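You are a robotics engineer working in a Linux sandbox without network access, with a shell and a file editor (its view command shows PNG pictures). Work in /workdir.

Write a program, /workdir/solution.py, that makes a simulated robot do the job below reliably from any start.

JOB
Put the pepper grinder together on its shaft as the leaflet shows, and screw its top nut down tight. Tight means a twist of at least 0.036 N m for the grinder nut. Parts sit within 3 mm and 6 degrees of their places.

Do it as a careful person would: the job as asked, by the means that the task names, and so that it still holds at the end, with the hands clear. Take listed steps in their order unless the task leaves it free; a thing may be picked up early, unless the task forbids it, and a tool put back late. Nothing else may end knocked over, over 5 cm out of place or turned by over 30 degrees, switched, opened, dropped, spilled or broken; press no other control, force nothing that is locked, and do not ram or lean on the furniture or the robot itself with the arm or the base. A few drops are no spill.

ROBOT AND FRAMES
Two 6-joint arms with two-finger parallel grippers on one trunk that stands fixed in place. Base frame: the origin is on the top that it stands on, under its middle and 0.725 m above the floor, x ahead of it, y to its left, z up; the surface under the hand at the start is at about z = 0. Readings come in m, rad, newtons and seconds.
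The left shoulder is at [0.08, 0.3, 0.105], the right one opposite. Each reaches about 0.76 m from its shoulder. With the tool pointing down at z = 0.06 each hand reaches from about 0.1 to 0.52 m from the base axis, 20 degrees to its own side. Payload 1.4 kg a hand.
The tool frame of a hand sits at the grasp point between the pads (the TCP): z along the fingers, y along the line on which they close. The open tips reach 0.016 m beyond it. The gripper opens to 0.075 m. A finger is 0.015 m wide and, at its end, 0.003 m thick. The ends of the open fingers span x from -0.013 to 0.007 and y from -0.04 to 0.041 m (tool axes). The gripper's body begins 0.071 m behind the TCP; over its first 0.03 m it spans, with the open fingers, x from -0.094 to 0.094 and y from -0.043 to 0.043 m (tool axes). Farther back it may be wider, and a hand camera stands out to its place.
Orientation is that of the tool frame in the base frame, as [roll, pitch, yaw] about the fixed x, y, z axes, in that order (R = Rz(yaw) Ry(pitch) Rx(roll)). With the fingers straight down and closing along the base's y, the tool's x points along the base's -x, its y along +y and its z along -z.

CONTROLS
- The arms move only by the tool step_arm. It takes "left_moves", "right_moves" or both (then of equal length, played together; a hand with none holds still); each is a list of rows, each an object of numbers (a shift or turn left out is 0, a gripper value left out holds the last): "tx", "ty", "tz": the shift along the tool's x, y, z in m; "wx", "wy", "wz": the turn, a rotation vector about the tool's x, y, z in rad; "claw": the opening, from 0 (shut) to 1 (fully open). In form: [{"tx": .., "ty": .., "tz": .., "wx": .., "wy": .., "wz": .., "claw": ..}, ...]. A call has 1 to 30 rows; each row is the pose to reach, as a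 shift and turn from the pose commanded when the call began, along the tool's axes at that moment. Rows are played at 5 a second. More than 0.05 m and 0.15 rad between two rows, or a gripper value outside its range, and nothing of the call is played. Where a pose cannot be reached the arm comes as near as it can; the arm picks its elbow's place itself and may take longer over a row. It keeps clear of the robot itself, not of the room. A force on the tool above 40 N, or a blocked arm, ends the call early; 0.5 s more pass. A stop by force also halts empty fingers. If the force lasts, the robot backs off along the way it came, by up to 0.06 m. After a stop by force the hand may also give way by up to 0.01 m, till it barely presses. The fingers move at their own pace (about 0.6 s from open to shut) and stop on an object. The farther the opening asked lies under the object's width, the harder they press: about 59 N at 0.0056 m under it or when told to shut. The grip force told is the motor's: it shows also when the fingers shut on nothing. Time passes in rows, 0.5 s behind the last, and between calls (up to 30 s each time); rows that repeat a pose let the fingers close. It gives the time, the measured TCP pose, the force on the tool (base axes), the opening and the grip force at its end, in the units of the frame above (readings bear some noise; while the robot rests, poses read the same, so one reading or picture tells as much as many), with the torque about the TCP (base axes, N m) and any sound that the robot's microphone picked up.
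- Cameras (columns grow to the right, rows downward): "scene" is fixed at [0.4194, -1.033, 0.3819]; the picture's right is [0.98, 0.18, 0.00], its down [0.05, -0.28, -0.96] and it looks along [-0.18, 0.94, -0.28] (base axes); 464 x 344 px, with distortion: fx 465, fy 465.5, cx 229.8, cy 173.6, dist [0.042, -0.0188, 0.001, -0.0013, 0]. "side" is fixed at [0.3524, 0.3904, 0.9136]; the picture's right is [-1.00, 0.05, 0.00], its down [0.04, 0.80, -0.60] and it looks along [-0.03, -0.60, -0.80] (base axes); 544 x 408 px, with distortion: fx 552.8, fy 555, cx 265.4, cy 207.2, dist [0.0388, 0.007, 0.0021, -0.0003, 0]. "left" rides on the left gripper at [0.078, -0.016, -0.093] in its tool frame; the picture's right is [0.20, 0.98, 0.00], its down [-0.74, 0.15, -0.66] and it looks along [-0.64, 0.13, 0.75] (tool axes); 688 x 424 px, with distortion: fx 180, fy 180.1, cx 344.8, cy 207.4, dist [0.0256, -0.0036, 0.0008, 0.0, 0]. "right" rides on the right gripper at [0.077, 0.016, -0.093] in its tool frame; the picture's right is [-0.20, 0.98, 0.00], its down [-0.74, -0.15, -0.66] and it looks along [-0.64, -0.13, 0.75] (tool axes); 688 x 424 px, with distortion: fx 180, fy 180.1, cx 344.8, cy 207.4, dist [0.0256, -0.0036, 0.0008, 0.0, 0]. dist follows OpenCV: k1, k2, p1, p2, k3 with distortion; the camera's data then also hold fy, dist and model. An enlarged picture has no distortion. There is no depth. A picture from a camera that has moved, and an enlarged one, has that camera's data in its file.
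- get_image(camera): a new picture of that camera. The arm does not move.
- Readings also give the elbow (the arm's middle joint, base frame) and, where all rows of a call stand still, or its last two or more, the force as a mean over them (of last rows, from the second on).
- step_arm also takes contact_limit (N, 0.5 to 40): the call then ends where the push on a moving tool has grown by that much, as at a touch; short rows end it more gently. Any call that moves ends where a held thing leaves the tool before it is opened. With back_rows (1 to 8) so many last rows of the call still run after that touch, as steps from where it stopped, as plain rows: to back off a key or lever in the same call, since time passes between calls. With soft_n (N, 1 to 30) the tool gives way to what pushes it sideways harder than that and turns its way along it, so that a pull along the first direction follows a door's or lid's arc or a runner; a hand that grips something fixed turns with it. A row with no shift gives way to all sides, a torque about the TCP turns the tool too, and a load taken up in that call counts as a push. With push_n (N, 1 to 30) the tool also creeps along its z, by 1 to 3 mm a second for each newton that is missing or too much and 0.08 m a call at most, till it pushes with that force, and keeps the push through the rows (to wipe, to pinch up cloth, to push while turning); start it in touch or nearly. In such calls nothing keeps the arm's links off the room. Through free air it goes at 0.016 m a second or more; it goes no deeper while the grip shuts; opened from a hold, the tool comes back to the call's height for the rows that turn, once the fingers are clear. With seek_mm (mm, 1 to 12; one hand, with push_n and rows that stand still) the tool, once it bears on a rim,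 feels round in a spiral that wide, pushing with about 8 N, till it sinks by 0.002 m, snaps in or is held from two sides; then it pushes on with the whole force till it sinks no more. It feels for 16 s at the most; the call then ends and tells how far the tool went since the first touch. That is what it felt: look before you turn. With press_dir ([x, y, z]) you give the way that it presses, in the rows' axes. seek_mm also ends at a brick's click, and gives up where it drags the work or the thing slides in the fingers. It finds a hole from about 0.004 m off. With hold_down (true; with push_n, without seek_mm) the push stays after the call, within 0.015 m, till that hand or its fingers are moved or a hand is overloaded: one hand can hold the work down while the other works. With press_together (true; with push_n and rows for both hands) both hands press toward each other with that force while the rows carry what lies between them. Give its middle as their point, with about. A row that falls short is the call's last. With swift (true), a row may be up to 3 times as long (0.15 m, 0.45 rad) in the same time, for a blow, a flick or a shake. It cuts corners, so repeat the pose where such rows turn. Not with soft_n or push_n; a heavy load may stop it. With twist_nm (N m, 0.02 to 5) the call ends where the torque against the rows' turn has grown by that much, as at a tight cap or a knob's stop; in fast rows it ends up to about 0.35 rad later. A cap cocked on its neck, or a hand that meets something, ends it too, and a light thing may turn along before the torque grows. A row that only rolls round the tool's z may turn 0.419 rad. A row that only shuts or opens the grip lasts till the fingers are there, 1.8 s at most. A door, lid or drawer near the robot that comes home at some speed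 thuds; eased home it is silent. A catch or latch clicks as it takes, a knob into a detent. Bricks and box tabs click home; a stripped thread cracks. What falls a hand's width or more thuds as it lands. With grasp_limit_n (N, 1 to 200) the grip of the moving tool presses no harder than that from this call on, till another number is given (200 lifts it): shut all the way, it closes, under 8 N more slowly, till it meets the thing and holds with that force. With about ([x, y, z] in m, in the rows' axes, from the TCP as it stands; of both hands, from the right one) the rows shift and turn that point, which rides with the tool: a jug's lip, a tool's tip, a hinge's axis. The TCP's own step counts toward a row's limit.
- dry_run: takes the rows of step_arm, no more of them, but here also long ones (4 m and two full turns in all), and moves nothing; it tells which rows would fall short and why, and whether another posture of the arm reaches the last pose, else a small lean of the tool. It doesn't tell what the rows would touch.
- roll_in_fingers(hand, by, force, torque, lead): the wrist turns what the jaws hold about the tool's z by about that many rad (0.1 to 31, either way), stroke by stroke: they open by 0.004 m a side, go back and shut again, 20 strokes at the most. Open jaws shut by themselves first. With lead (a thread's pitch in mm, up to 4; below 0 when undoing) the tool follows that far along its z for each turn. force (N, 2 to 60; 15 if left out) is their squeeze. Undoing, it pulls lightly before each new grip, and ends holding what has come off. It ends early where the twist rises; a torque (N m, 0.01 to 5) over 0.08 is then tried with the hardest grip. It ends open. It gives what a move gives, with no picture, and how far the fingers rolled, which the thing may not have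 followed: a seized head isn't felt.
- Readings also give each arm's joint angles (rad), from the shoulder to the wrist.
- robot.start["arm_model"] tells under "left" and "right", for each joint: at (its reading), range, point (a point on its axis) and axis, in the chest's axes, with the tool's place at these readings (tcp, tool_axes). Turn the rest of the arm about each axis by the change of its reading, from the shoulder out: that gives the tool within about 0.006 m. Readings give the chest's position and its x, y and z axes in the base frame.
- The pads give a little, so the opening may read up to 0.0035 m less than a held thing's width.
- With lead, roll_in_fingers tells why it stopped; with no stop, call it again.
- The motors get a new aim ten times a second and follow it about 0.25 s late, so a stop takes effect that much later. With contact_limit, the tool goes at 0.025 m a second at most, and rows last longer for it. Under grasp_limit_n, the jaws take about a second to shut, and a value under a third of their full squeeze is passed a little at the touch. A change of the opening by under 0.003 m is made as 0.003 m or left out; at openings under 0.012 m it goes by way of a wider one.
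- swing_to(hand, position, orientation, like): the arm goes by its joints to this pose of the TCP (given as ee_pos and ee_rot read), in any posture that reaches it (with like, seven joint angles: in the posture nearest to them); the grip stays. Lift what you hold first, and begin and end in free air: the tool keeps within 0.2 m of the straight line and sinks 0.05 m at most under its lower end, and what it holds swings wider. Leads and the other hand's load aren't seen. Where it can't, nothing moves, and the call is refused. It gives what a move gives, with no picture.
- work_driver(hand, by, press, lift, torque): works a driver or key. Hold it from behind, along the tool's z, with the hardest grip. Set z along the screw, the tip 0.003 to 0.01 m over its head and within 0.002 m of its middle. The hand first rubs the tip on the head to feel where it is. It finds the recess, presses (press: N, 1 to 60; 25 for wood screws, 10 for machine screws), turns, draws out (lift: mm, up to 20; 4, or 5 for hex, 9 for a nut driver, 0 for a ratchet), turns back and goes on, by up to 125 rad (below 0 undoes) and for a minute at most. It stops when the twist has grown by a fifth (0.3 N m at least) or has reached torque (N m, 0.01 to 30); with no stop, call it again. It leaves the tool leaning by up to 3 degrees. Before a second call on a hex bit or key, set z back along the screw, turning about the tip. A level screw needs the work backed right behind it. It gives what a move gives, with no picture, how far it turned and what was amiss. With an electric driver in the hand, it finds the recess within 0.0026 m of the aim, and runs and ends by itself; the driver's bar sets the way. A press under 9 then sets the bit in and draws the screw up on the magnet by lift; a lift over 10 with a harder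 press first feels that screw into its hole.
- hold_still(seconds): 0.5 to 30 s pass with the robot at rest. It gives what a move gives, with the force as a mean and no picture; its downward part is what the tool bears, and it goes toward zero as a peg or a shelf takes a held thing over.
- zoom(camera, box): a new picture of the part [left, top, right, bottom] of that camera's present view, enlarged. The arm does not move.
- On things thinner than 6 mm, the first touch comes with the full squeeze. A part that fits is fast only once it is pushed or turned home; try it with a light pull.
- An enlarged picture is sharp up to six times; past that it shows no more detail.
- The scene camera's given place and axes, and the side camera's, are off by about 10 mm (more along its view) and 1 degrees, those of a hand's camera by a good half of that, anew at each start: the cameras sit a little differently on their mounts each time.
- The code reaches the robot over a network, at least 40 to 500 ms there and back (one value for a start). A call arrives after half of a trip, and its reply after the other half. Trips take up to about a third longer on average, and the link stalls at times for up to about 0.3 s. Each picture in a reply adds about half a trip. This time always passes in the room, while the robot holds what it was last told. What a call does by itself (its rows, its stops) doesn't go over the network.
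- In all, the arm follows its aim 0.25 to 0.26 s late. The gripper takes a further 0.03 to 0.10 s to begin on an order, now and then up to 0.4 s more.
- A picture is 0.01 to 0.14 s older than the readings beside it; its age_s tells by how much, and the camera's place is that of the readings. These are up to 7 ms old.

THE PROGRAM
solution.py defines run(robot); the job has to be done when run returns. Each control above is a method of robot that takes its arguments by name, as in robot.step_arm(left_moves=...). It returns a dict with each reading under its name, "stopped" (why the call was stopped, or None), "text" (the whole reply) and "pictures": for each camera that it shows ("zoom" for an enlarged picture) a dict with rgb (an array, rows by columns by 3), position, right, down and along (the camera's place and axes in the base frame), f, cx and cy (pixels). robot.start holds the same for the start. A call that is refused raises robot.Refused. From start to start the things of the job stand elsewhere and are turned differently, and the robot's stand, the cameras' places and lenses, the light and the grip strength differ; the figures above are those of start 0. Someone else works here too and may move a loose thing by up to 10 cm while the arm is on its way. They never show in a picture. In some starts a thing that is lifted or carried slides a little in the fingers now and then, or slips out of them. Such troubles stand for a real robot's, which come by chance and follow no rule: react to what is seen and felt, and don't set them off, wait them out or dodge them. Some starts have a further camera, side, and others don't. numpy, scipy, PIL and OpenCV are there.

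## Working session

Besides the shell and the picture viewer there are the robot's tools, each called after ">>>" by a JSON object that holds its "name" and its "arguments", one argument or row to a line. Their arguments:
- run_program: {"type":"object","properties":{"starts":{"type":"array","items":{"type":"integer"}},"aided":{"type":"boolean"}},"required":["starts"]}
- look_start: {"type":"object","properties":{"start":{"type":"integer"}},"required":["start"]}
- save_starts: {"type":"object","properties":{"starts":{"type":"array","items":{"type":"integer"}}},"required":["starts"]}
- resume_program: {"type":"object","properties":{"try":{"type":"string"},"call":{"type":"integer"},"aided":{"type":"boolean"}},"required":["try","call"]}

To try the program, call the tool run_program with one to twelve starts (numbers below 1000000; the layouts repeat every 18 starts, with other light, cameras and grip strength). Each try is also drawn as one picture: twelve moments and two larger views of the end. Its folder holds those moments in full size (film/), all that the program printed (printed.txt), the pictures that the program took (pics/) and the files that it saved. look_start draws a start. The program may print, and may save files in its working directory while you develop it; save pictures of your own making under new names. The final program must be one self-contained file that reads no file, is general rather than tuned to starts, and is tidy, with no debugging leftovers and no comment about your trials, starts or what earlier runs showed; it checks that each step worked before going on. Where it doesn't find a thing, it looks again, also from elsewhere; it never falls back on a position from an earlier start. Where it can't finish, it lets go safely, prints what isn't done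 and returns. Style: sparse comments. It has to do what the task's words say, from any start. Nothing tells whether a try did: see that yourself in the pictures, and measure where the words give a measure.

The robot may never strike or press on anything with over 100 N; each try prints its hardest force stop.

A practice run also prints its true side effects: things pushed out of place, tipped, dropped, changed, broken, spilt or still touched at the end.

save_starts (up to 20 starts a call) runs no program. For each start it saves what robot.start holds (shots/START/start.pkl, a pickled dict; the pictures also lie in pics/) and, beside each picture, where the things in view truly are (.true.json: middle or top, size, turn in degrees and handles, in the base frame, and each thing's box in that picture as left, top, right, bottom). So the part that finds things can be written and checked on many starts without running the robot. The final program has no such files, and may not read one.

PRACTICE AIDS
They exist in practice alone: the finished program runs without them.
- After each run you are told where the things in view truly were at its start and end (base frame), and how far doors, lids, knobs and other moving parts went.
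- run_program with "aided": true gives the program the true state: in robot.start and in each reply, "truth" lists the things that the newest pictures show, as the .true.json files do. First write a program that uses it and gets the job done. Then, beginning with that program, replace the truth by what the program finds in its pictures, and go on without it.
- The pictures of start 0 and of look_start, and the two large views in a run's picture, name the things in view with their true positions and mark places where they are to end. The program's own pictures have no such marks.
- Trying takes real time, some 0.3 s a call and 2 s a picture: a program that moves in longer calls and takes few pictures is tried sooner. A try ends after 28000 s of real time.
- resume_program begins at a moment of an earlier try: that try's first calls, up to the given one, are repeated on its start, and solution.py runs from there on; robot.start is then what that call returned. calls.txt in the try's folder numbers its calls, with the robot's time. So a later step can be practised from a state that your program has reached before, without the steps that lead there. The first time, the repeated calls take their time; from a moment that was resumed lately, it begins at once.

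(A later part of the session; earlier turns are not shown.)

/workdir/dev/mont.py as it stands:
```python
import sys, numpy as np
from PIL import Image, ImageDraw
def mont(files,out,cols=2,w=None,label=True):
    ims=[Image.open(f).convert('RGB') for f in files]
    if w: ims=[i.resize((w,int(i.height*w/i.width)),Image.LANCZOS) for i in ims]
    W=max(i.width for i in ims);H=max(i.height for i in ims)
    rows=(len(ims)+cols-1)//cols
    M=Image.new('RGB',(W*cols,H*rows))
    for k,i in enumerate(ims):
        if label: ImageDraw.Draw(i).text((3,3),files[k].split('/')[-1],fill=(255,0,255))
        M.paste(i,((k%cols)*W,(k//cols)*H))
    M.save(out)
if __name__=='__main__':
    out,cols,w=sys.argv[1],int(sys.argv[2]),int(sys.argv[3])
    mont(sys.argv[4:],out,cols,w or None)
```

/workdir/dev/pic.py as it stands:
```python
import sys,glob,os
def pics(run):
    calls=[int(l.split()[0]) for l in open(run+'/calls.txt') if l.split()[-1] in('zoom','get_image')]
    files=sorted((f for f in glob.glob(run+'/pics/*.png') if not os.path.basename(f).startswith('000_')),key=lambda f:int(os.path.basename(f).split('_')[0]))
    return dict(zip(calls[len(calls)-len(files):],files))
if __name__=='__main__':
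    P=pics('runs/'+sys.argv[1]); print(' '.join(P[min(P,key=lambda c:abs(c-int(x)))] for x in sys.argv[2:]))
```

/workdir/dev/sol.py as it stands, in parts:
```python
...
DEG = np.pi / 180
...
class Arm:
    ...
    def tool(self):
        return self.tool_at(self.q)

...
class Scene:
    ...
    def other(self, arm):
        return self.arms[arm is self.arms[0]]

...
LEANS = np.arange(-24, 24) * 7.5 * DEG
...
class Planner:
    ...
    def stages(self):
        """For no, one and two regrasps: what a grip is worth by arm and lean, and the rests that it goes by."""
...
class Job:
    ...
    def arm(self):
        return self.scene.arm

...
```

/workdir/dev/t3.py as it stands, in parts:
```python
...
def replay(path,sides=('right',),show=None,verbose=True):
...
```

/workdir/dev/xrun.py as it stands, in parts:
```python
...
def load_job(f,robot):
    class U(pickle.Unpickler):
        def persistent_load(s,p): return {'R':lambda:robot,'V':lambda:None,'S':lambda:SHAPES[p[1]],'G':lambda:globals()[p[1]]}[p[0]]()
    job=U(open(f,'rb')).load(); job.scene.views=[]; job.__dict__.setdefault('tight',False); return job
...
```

>>> {"name": "run_program", "arguments": {
  "starts": [96,114,103,104,107,105,100,101],
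  "aided": true
}}

```text
start 96: the program ran to its end; ended at 895 s after 655 calls; force stops 0; side effects: none; picture: runs/028_start96/film.png
truly, at the start (base frame, m): grinding cone middle [0.378, -0.051, 0.022], turned 26.0 degrees; grinding ring middle [0.651, 0.079, 0.021], turned 167.0 degrees; grinder barrel middle [0.341, 0.114, 0.05], turned -85.0 degrees; shaft guide middle [0.501, -0.084, 0.02], turned -88.0 degrees; drive collar middle [0.275, 0.22, 0.008], turned -141.0 degrees; grinder head middle [0.507, 0.158, 0.028], turned 67.0 degrees; grinder nut middle [0.416, -0.104, 0.009], turned -99.0 degrees; grinder leaflet middle [0.449, 0.349, 0.133], turned -1.0 degrees; grinder foot middle [0.45, 0.07, 0.08], turned 0.0 degrees; grinder board middle [0.45, 0.06, 0.006], turned 0.0 degrees
truly, at the end (base frame, m): grinding cone middle [0.456, 0.068, 0.036], turned 30.0 degrees; grinding ring middle [0.456, 0.069, 0.035], turned 65.0 degrees; grinder barrel middle [0.456, 0.07, 0.064], turned -142.0 degrees; shaft guide middle [0.456, 0.069, 0.1], turned -117.0 degrees; drive collar middle [0.457, 0.068, 0.116], turned 148.0 degrees; grinder head middle [0.457, 0.068, 0.123], turned 1.0 degrees; grinder nut middle [0.457, 0.068, 0.147], turned -30.0 degrees; grinder leaflet middle [0.449, 0.349, 0.133], turned -1.0 degrees; grinder foot middle [0.457, 0.068, 0.08], turned -26.0 degrees
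Setback: the collar is not where it was
Setback: the collar is not where it was
Setback: the collar is not where it was
The grinder is put together and its nut is tight.

start 114: the program ran to its end; ended at 1099 s after 660 calls; force stops 1, the hardest at 43 N; side effects: none; picture: runs/028_start114/film.png
truly, at the start (base frame, m): grinding cone middle [0.378, -0.051, 0.022], turned 26.0 degrees; grinding ring middle [0.651, 0.079, 0.021], turned 167.0 degrees; grinder barrel middle [0.341, 0.114, 0.05], turned -85.0 degrees; shaft guide middle [0.501, -0.084, 0.02], turned -88.0 degrees; drive collar middle [0.275, 0.22, 0.008], turned -141.0 degrees; grinder head middle [0.507, 0.158, 0.028], turned 67.0 degrees; grinder nut middle [0.416, -0.104, 0.009], turned -99.0 degrees; grinder leaflet middle [0.449, 0.349, 0.133], turned -1.0 degrees; grinder foot middle [0.45, 0.07, 0.08], turned 0.0 degrees; grinder board middle [0.45, 0.06, 0.006], turned 0.0 degrees
truly, at the end (base frame, m): grinding cone middle [0.452, 0.067, 0.036], turned 43.0 degrees; grinding ring middle [0.453, 0.066, 0.035], turned 103.0 degrees; grinder barrel middle [0.454, 0.066, 0.063], turned -120.0 degrees; shaft guide middle [0.453, 0.067, 0.1], turned -92.0 degrees; drive collar middle [0.452, 0.068, 0.116], turned 172.0 degrees; grinder head middle [0.453, 0.068, 0.123], turned 24.0 degrees; grinder nut middle [0.452, 0.067, 0.147], turned -27.0 degrees; grinder leaflet middle [0.449, 0.349, 0.133], turned -1.0 degrees
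Setback: the hand has met something
The grinder is put together and its nut is tight.

start 103: the program ran to its end; ended at 797 s after 497 calls; force stops 0; side effects: pepper nut is still touched; picture: runs/028_start103/film.png
truly, at the start (base frame, m): grinding cone middle [0.278, -0.021, 0.022], turned 29.0 degrees; grinding ring middle [0.551, 0.035, 0.021], turned -104.0 degrees; grinder barrel middle [0.407, 0.148, 0.05], turned -142.0 degrees; shaft guide middle [0.537, -0.102, 0.015], turned -146.0 degrees; drive collar middle [0.338, 0.07, 0.02], turned 36.0 degrees; grinder head middle [0.633, 0.189, 0.028], turned -112.0 degrees; grinder nut middle [0.411, -0.118, 0.009], turned -132.0 degrees; grinder leaflet middle [0.486, 0.346, 0.133], turned 0.0 degrees; grinder foot middle [0.45, 0.07, 0.08], turned 0.0 degrees; grinder board middle [0.45, 0.06, 0.006], turned 0.0 degrees
truly, at the end (base frame, m): grinding cone middle [0.451, 0.071, 0.036], turned 103.0 degrees; grinding ring middle [0.451, 0.071, 0.035], turned -49.0 degrees; grinder barrel middle [0.451, 0.07, 0.064], turned -172.0 degrees; shaft guide middle [0.451, 0.071, 0.1], turned -100.0 degrees; drive collar middle [0.451, 0.07, 0.116], turned -18.0 degrees; grinder head middle [0.451, 0.07, 0.124], turned -156.0 degrees; grinder nut middle [0.412, -0.118, 0.047], turned -132.0 degrees; grinder board middle [0.45, 0.06, 0.006], turned 0.0 degrees; grinder foot middle [0.451, 0.07, 0.08], turned 0.0 degrees
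Setback: the guide is not where it was
Setback: there is no place to set the nut down
Setback: there is no place to set the nut down
Setback: there is no place to set the nut down
Setback: there is no place to set the nut down
Setback: there is no place to set the nut down
Setback: there is no place to set the nut down
Setback: there is no place to set the nut down
Setback: there is no place to set the nut down
Setback: there is no place to set the nut down
Setback: there is no place to set the nut down
Stopped: there is no place to set the nut down
Not done: nut

start 104: the program ran to its end; ended at 1345 s after 912 calls; force stops 0; side effects: none; picture: runs/028_start104/film.png
truly, at the start (base frame, m): grinding cone middle [0.219, -0.019, 0.022], turned 98.0 degrees; grinding ring middle [0.425, 0.183, 0.021], turned -5.0 degrees; grinder barrel middle [0.177, 0.155, 0.05], turned -76.0 degrees; shaft guide middle [0.363, -0.031, 0.02], turned 50.0 degrees; drive collar middle [0.244, 0.226, 0.008], turned 0.0 degrees; grinder head middle [0.268, 0.059, 0.028], turned -17.0 degrees; grinder nut middle [0.598, -0.056, 0.009], turned -101.0 degrees; grinder leaflet middle [0.354, 0.343, 0.133], turned -2.0 degrees; grinder foot middle [0.35, 0.07, 0.08], turned 0.0 degrees; grinder board middle [0.35, 0.06, 0.006], turned 0.0 degrees
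truly, at the end (base frame, m): grinding cone middle [0.351, 0.075, 0.036], turned 76.0 degrees; grinding ring middle [0.351, 0.075, 0.035], turned 33.0 degrees; grinder barrel middle [0.351, 0.074, 0.063], turned -149.0 degrees; shaft guide middle [0.351, 0.074, 0.1], turned 60.0 degrees; drive collar middle [0.351, 0.075, 0.116], turned -94.0 degrees; grinder head middle [0.351, 0.074, 0.123], turned 23.0 degrees; grinder nut middle [0.351, 0.075, 0.147], turned -160.0 degrees; grinder leaflet middle [0.354, 0.343, 0.133], turned -2.0 degrees; grinder foot middle [0.351, 0.075, 0.08], turned -2.0 degrees; grinder board middle [0.35, 0.06, 0.006], turned 0.0 degrees
Setback: the nut is not where it was
The grinder is put together and its nut is tight.

start 107: the program ran to its end; ended at 910 s after 647 calls; force stops 0; side effects: none; picture: runs/028_start107/film.png
truly, at the start (base frame, m): grinding cone middle [0.3, -0.106, 0.01], turned 139.0 degrees; grinding ring middle [0.27, 0.157, 0.021], turned 17.0 degrees; grinder barrel middle [0.246, 0.051, 0.05], turned 75.0 degrees; shaft guide middle [0.48, -0.08, 0.02], turned -140.0 degrees; drive collar middle [0.292, 0.107, 0.02], turned 18.0 degrees; grinder head middle [0.521, 0.183, 0.028], turned -28.0 degrees; grinder nut middle [0.375, -0.023, 0.021], turned -126.0 degrees; grinder leaflet middle [0.415, 0.353, 0.133], turned -1.0 degrees; grinder foot middle [0.35, 0.07, 0.08], turned 0.0 degrees; grinder board middle [0.35, 0.06, 0.006], turned 0.0 degrees
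truly, at the end (base frame, m): grinding cone middle [0.355, 0.073, 0.036], turned 119.0 degrees; grinding ring middle [0.355, 0.073, 0.035], turned 59.0 degrees; grinder barrel middle [0.354, 0.073, 0.063], turned 121.0 degrees; shaft guide middle [0.356, 0.073, 0.1], turned -95.0 degrees; drive collar middle [0.356, 0.073, 0.116], turned 13.0 degrees; grinder head middle [0.355, 0.073, 0.123], turned -57.0 degrees; grinder nut middle [0.356, 0.072, 0.147], turned -149.0 degrees; grinder leaflet middle [0.415, 0.353, 0.133], turned -1.0 degrees; grinder foot middle [0.356, 0.072, 0.08], turned -9.0 degrees
Setback: the arm was stopped
The grinder is put together and its nut is tight.

start 105: the program ran to its end; ended at 831 s after 574 calls; force stops 0; side effects: none; picture: runs/028_start105/film.png
truly, at the start (base frame, m): grinding cone middle [0.324, -0.344, 0.022], turned -151.0 degrees; grinding ring middle [0.59, -0.21, 0.017], turned -44.0 degrees; grinder barrel middle [0.309, -0.111, 0.05], turned 174.0 degrees; shaft guide middle [0.349, -0.401, 0.02], turned -45.0 degrees; drive collar middle [0.351, 0.01, 0.02], turned -93.0 degrees; grinder head middle [0.527, -0.243, 0.028], turned 133.0 degrees; grinder nut middle [0.215, -0.126, 0.021], turned -175.0 degrees; grinder foot middle [0.368, -0.198, 0.08], turned -45.0 degrees; grinder board middle [0.361, -0.205, 0.006], turned -45.0 degrees; utility room door lever middle [0.451, 0.514, 0.296], turned to -0.0 degrees (shut 0.0, open 40.0); grinder leaflet middle [0.562, -0.004, 0.133], turned -45.0 degrees
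truly, at the end (base frame, m): grinding cone middle [0.368, -0.197, 0.036], turned -75.0 degrees; grinding ring middle [0.368, -0.198, 0.035], turned -34.0 degrees; grinder barrel middle [0.368, -0.198, 0.063], turned -153.0 degrees; shaft guide middle [0.369, -0.197, 0.1], turned -1.0 degrees; drive collar middle [0.369, -0.196, 0.116], turned -62.0 degrees; grinder head middle [0.369, -0.196, 0.123], turned 177.0 degrees; grinder nut middle [0.369, -0.197, 0.147], turned -126.0 degrees; utility room door lever middle [0.451, 0.514, 0.296], turned to -0.0 degrees (shut 0.0, open 40.0); grinder leaflet middle [0.562, -0.004, 0.133], turned -45.0 degrees
truly, parts that move: utility room door lever turns from 0 (shut) to 40 (open) degrees: -0 at the start, -0 to -0 on the way, -0 at the end
The grinder is put together and its nut is tight.

start 100: the program ran to its end; ended at 915 s after 577 calls; force stops 0; side effects: none; picture: runs/028_start100/film.png
truly, at the start (base frame, m): grinding cone middle [0.336, -0.298, 0.022], turned 163.0 degrees; grinding ring middle [0.473, -0.2, 0.021], turned -115.0 degrees; grinder barrel middle [0.332, -0.182, 0.05], turned -10.0 degrees; shaft guide middle [0.429, -0.374, 0.02], turned 138.0 degrees; drive collar middle [0.349, -0.017, 0.02], turned 139.0 degrees; grinder head middle [0.585, -0.228, 0.028], turned 150.0 degrees; grinder nut middle [0.165, -0.175, 0.021], turned 65.0 degrees; grinder foot middle [0.403, -0.233, 0.08], turned -45.0 degrees; grinder board middle [0.396, -0.24, 0.006], turned -45.0 degrees; grinder leaflet middle [0.589, -0.029, 0.133], turned -45.0 degrees
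truly, at the end (base frame, m): grinding cone middle [0.405, -0.232, 0.036], turned 138.0 degrees; grinding ring middle [0.405, -0.233, 0.035], turned -12.0 degrees; grinder barrel middle [0.404, -0.234, 0.063], turned 29.0 degrees; shaft guide middle [0.404, -0.233, 0.1], turned -180.0 degrees; drive collar middle [0.404, -0.233, 0.116], turned -179.0 degrees; grinder head middle [0.404, -0.233, 0.123], turned 113.0 degrees; grinder nut middle [0.405, -0.232, 0.147], turned 107.0 degrees; grinder leaflet middle [0.589, -0.029, 0.133], turned -45.0 degrees; grinder foot middle [0.405, -0.232, 0.08], turned -47.0 degrees; grinder board middle [0.396, -0.24, 0.006], turned -45.0 degrees
truly, parts that move: utility room door lever turns from 0 (shut) to 40 (open) degrees: -0 at the start, -0 to -0 on the way, -0 at the end
Setback: the cone is not where it was
The grinder is put together and its nut is tight.

start 101: the program ran to its end; ended at 763 s after 536 calls; force stops 0; side effects: none; picture: runs/028_start101/film.png
truly, at the start (base frame, m): grinding cone middle [0.229, -0.028, 0.022], turned 169.0 degrees; grinding ring middle [0.393, -0.249, 0.021], turned 42.0 degrees; grinder barrel middle [0.431, 0.088, 0.05], turned 115.0 degrees; shaft guide middle [0.263, -0.319, 0.008], turned 142.0 degrees; drive collar middle [0.431, -0.061, 0.02], turned -97.0 degrees; grinder head middle [0.296, 0.026, 0.028], turned -14.0 degrees; grinder nut middle [0.24, 0.031, 0.021], turned -51.0 degrees; grinder foot middle [0.32, -0.05, 0.08], turned -90.0 degrees; grinder board middle [0.31, -0.05, 0.006], turned -90.0 degrees; grinder leaflet middle [0.591, -0.012, 0.133], turned -93.0 degrees
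truly, at the end (base frame, m): grinding cone middle [0.322, -0.045, 0.036], turned 90.0 degrees; grinding ring middle [0.323, -0.044, 0.035], turned 5.0 degrees; grinder barrel middle [0.323, -0.044, 0.063], turned 75.0 degrees; shaft guide middle [0.322, -0.044, 0.1], turned -141.0 degrees; drive collar middle [0.322, -0.045, 0.116], turned -174.0 degrees; grinder head middle [0.322, -0.045, 0.123], turned 19.0 degrees; grinder nut middle [0.322, -0.044, 0.147], turned -73.0 degrees; grinder leaflet middle [0.591, -0.012, 0.133], turned -93.0 degrees; grinder foot middle [0.322, -0.044, 0.08], turned -98.0 degrees; grinder board middle [0.31, -0.05, 0.006], turned -90.0 degrees
The grinder is put together and its nut is tight.
```

```bash
cd /workdir; cp -r dev/src dev/bak/src_028; for s in 96 114 104 107; do echo "--- $s"; grep -B3 -A0 "!! trouble" runs/028_start$s/log.txt | cut -c1-210; done; echo --- 103;  awk '/== step nut/{f=1} f' runs/028_start103/log.txt | cut -c1-200 | head -11
```

```text
--- 96
 267 == step collar left  missing [] clock 328 real 555 cpu 78
 269   grip right lean 38
 274   track collar 0.72 moved [-1.1 -0.3 -0. ] err [-0.3 -0.7 -0.1]
 276 !! trouble <run_path>.Trouble: the collar is not where it was width 29.3 shares [0.72, 0.27] None | truth [0.275, 0.22, 0.008] y-141.0 t0
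--
 293 == step collar right  missing [] clock 366 real 604 cpu 86
 293   grip right lean 38
 299   track collar 0.73 moved [-0.5  0.  -0.2] err [-0.4 -0.5 -0.2]
 301 !! trouble <run_path>.Trouble: the collar is not where it was width 29.3 shares [0.73, 0.34] None | truth [0.275, 0.22, 0.008] y-141.0 t0
--
 317 == step collar right  missing [] clock 394 real 643 cpu 91
 317   grip right lean 38
 323   track collar 0.73 moved [ 0.6 -0.3  0. ] err [-0.5 -1.  -0. ]
 325 !! trouble <run_path>.Trouble: the collar is not where it was width 29.3 shares [0.73, 0.29] None | truth [0.275, 0.22, 0.008] y-141.0 t0
--- 114
 310   track collar 0.72 moved [-0.3 -0.4  0. ] err [-0.3 -0.8 -0. ]
 312   track collar 0.73 moved [-3.4 -0.2 -2.7] err [-3.7 -1.  -2.7]
   STOP 314 stopped in row 2 (right hand): the force on the tool passed its limit at 43 N (the readings are from after the
 314 !! trouble <run_path>.Trouble: the hand has met something width 30.1 shares [0.72, 0.73] None | truth [0.275, 0.22, 0.008] y-141.0 t0
--- 104
 457   measure head above 0.2 beside 0.5 aslant 0.7 [0.73, 0.09, 0.1, 0.14] | truth [0.351, 0.071, 0.124] y28.0 t0 foot [0.35, 0.071, 0.08] y0.0 t0
 457 == step nut right  missing [] clock 564 real 956 cpu 113
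 457   grip right lean -128
 462 !! trouble <run_path>.Trouble: the nut is not where it was width 32.3 shares [0.09] None | truth [0.598, -0.056, 0.009] y-101.0 t180
--- 107
 378   track head 0.80 moved [ 0.9  2.  -0.4] err [ 1.   1.6 -0.8]
 383   closed 50.7 33 N
   STOP 384 stopped in row 4 (left hand): the held thing left the tool; the commanded pose is now the measured one
 384 !! trouble <run_path>.Trouble: the arm was stopped width 45.1 shares [0.76, 0.8] None | truth [0.52, 0.185, 0.028] y-27.0 t0
--- 103
 475 == step nut left  missing [] clock 730 real 1167 cpu 118
 475   grip left lean -135
 481   track nut 0.65 moved [-2.3  0.2 -0.5] err [-1.8  0.  -1.3]
 483   track nut 0.61 moved [ 1.6  0.4 -0.4] err [-0.2  0.4 -1.7]
 485   closed 17.0 32 N
 487    load 0.67/27 d[ 1.9 -1.3 -3.3] 1.8deg
 487 == step nut left load missing [] clock 753 real 1193 cpu 124
 487   mount score 0.00 lean -133 slide 0
 487   rest None
 487 !! trouble <run_path>.Trouble: there is no place to set the nut down width 17.0 shares [] None | truth [0.412, -0.118, 0.046] y-132.0 t180
       clock: 752.6 | left_ee_pos: [0.4009, -0.126, 0.0619] | left_ee_rot: [-3.074, 0.826, -3.087] | left_force: [1.5, -3.0, -1.4] | left_wrist_torque: [-0.01, -0.03, 0.01] | left_width: 0.017 | left_
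```

```bash
cd /workdir && python dev/mont.py /tmp/m.png 2 600 $(python dev/pic.py 028_start96 274) runs/028_start96/o_0276_collar*.jpg $(python dev/pic.py 028_start114 312) $(python dev/pic.py 028_start103 487); cat > /tmp/a.py <<'EOF'
exec(open('/workdir/dev/replay.py').read())
job=load_job('/workdir/runs/028_start103/state_0487.pkl',None); sc=job.scene; pl=job.planners['nut']; arm=job.arm
print([a.side for a in pl.arms], arm.load.T, sc.other(arm).tool[:3,3])
for k,(w,rests) in enumerate(pl.stages()):
    print(k,len(rests),[(round(LEANS[j]/DEG),round(float(w.max(0)[j]),2)) for j in np.flatnonzero(w.max(0)>0)])
print([ (round(o,2),np.round(T[:2,3],2),round(np.arctan2(T[1,2],T[0,2])/DEG)) for o,T in rests])
EOF
python /tmp/a.py
```

```text
['left'] [[ 0.68  0.    0.73  0.  ]
 [-0.    1.   -0.   -0.  ]
 [-0.73 -0.    0.68  0.01]
 [ 0.    0.    0.    1.  ]] [ 0.34 -0.37  0.4 ]
0 0 [(22, 0.37), (30, 0.96), (38, 0.99), (45, 0.83), (52, 0.47)]
1 14 [(-60, 0.14), (-52, 0.23), (-45, 0.33), (-38, 0.44), (-30, 0.5), (-22, 0.58), (-15, 0.59), (-7, 0.59), (0, 0.59), (7, 0.59), (15, 0.59), (22, 0.59), (30, 0.96), (38, 0.99), (45, 0.83), (52, 0.58), (60, 0.5), (68, 0.41), (75, 0.31)]
2 36 [(-150, 0.24), (-142, 0.25), (-135, 0.28), (-128, 0.35), (-120, 0.35), (-112, 0.35), (-105, 0.35), (-98, 0.35), (-90, 0.35), (-82, 0.35), (-75, 0.35), (-68, 0.35), (-60, 0.35), (-52, 0.35), (-45, 0.35), (-38, 0.44), (-30, 0.5), (-22, 0.58), (-15, 0.59), (-7, 0.59), (0, 0.59), (7, 0.59), (15, 0.59), (22, 0.59), (30, 0.96), (38, 0.99), (45, 0.83), (52, 0.58), (60, 0.5), (68, 0.41), (75, 0.35), (82, 0.35), (90, 0.35), (98, 0.35), (105, 0.35), (112, 0.35), (120, 0.35), (128, 0.3), (135, 0.29), (142, 0.25), (150, 0.25), (158, 0.25), (165, 0.24)]
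[(np.float64(0.3), array([ 0.26, -0.05]), 30), (np.float64(0.3), array([ 0.26, -0.05]), 60), (np.float64(0.2), array([ 0.26, -0.05]), 90), (np.float64(0.26), array([ 0.26, -0.05]), 120), (np.float64(0.24), array([ 0.26, -0.05]), 150), (np.float64(0.35), array([ 0.26, -0.05]), 180), (np.float64(0.3), array([ 0.26, -0.05]), -150), (np.float64(0.2), array([ 0.36, -0.05]), 90), (np.float64(0.2), array([ 0.36, -0.05]), 120), (np.float64(0.2), array([ 0.36, -0.05]), 150), (np.float64(0.2), array([ 0.36, -0.05]), 180), (np.float64(0.3), array([ 0.36, -0.05]), -150), (np.float64(0.19), array([0.26, 0.06]), 0), (np.float64(0.19), array([0.26, 0.06]), 30), (np.float64(0.3), array([0.26, 0.06]), 60), (np.float64(0.2), array([0.26, 0.06]), 90), (np.float64(0.26), array([0.26, 0.06]), 120), (np.float64(0.26), array([0.26, 0.06]), 150), (np.float64(0.29), array([0.26, 0.06]), 180), (np.float64(0.35), array([0.26, 0.06]), -150), (np.float64(0.25), array([0.26, 0.06]), -120), (np.float64(0.19), array([0.26, 0.06]), -90), (np.float64(0.05), array([0.26, 0.06]), -60), (np.float64(0.08), array([0.26, 0.06]), -30), (np.float64(0.2), array([ 0.5 , -0.05]), 150), (np.float64(0.2), array([ 0.5 , -0.05]), 180), (np.float64(0.19), array([0.26, 0.17]), 0), (np.float64(0.24), array([0.26, 0.17]), 30), (np.float64(0.09), array([0.26, 0.17]), 90), (np.float64(0.0), array([0.26, 0.17]), 120), (np.float64(0.14), array([0.26, 0.17]), 180), (np.float64(0.35), array([0.26, 0.17]), -150), (np.float64(0.3), array([0.26, 0.17]), -120), (np.float64(0.25), array([0.26, 0.17]), -90), (np.float64(0.19), array([0.26, 0.17]), -60), (np.float64(0.19), array([0.26, 0.17]), -30)]
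```

View /tmp/m.png

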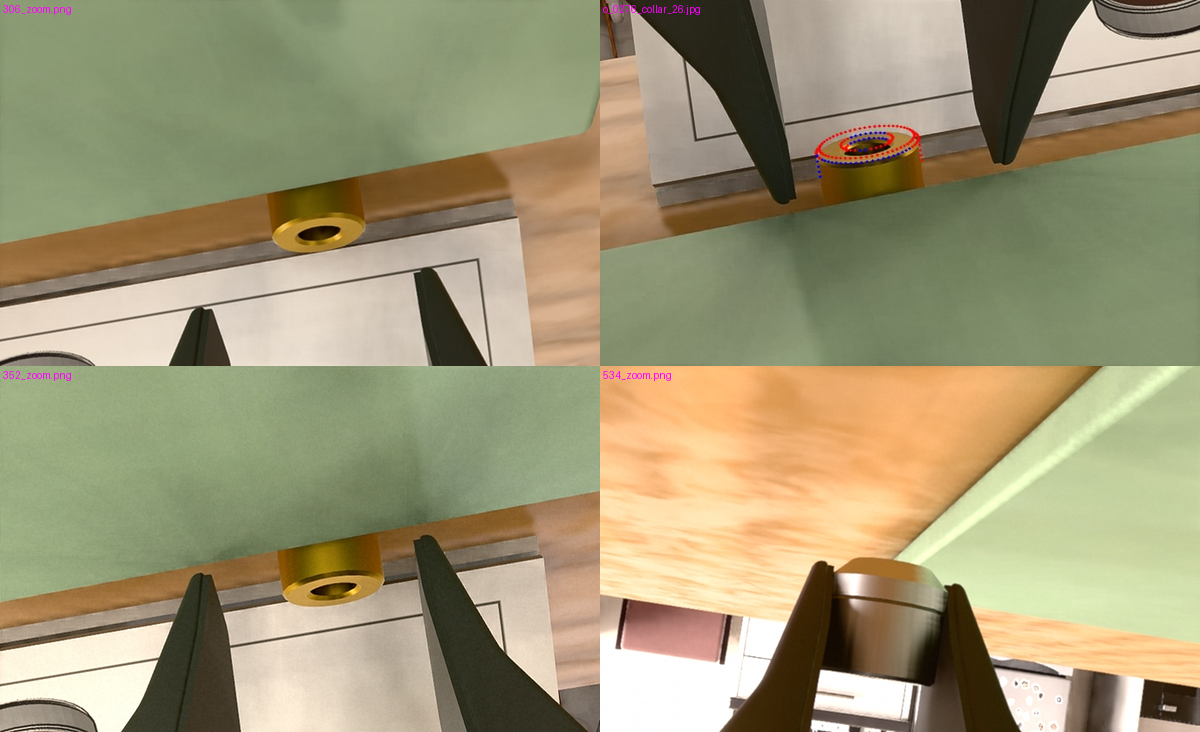

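```bash
cd /workdir && ls && ls dev dev/src && wc -l dev/src/*
```

```text
__pycache__
dev
pics
runs
shots
solution.py
start0
dev:
bak
build.sh
calib1.py
calib2.py
dbg.py
ds.py
exp1.py
exp2.py
exp3.py
exp4.py
exp5.py
exp6.py
exp7.py
exp8.py
exp9.py
fake.py
geo.pkl
geo1.py
geo2.py
geo3.py
kin.py
lint.py
m.png
m2.png
m3.png
m_barrel.png
m_collar.png
m_guide.png
m_head.png
m_nut.png
m_ring.png
mem.py
mont.py
old_g1_find.py
ov_left_0.png
ov_left_1.png
ov_right_0.png
ov_right_1.png
ov_scene_0.png
ov_scene_1.png
ov_side_0.png
ov_side_1.png
overview.py
pic.py
prof.py
prof2.py
rec_barrel.pkl
rec_collar.pkl
rec_guide.pkl
rec_head.pkl
rec_nut.pkl
rec_ring.pkl
replay.py
sets.pkl
sol.py
src
sub.py
t1.py
t10.py
t11.py
t12.py
t13.py
t13b.py
t14.py
t15.py
t16.py
t17.py
t2.py
t20.py
t3.py
t30.py
t31.py
t4.py
t5.py
t6.py
t7.py
t8.py
t9.py
t9b.py
ws.py
xjob.py
xlib.py
xrun.py

dev/src:
a_base.py
b_shapes.py
c_parts.py
d_vision.py
e_arm.py
f_space.py
g0_board.py
g1_find.py
g_scene.py
h_plan.py
i_job.py
   104 dev/src/a_base.py
   154 dev/src/b_shapes.py
    61 dev/src/c_parts.py
   233 dev/src/d_vision.py
   235 dev/src/e_arm.py
    95 dev/src/f_space.py
    61 dev/src/g0_board.py
   113 dev/src/g1_find.py
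   401 dev/src/g_scene.py
   166 dev/src/h_plan.py
   419 dev/src/i_job.py
  2042 total
Foot is LOOSE (rubber pad 2mm, disc top z=.026). Cone grasp+in-hand fit work (run 009). lean>45 hides the disc from the camera.
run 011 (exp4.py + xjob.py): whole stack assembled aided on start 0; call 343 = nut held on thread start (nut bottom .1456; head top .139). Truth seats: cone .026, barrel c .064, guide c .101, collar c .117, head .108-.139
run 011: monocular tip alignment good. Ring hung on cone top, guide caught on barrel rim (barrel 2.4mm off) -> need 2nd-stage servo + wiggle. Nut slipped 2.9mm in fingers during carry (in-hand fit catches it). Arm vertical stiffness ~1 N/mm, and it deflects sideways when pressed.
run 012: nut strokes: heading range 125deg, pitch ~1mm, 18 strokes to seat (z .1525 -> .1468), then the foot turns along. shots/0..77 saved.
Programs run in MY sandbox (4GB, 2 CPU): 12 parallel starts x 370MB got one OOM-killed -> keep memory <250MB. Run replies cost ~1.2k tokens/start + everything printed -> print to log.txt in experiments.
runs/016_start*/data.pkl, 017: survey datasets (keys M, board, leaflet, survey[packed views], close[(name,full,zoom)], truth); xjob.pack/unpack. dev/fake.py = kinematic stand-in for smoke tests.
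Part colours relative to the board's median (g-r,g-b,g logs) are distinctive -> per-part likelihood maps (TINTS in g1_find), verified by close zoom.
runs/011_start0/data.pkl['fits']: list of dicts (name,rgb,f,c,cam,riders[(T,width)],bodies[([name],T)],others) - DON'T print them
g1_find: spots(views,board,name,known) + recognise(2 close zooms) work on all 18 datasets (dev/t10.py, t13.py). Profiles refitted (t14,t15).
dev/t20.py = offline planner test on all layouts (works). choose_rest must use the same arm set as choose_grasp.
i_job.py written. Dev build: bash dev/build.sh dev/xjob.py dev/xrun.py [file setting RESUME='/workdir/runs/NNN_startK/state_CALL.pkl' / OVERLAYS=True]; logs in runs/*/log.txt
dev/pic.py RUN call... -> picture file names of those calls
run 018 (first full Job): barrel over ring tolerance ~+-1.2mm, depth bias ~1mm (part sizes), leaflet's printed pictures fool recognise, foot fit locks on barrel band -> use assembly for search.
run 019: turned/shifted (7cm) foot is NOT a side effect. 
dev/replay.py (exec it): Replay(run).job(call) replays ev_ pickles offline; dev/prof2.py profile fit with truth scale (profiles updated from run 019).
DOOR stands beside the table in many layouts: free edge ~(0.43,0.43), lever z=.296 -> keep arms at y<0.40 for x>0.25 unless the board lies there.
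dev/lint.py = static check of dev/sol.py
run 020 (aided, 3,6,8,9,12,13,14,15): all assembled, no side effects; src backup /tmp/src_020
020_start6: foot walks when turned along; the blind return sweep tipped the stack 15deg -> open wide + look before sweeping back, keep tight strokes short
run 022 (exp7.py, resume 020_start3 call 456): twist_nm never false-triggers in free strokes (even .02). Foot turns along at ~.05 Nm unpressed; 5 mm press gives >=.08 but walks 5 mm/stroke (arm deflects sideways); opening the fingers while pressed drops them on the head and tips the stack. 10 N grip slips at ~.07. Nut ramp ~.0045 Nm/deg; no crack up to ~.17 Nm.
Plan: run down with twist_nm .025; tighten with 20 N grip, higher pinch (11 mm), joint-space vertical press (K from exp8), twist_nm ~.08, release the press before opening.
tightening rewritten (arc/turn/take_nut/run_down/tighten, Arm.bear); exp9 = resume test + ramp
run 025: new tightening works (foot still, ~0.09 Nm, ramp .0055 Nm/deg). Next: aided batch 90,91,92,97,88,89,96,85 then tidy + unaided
run 026 (aided 90,91,92,97,88,89,96,85): 7 ok; 96 failed (collar on table, arm stopped, phantom load loop); 92 two force stops; 85 setbacks. backup dev/bak/src_026
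after 026: find_fingers multi-start in depth (local minima caused 85/92/96 troubles), camera ball at nominal mount r22, finer approach sampling, settle/close_on stop handling, see_load pinched test, snags
also: raised grasp fallback, parking() away from next part, grids aligned with board
run 028 (aided 96,114,103,104,107,105,100,101): 7 ok; 103 failed: upside-down nut, no place to set down
```

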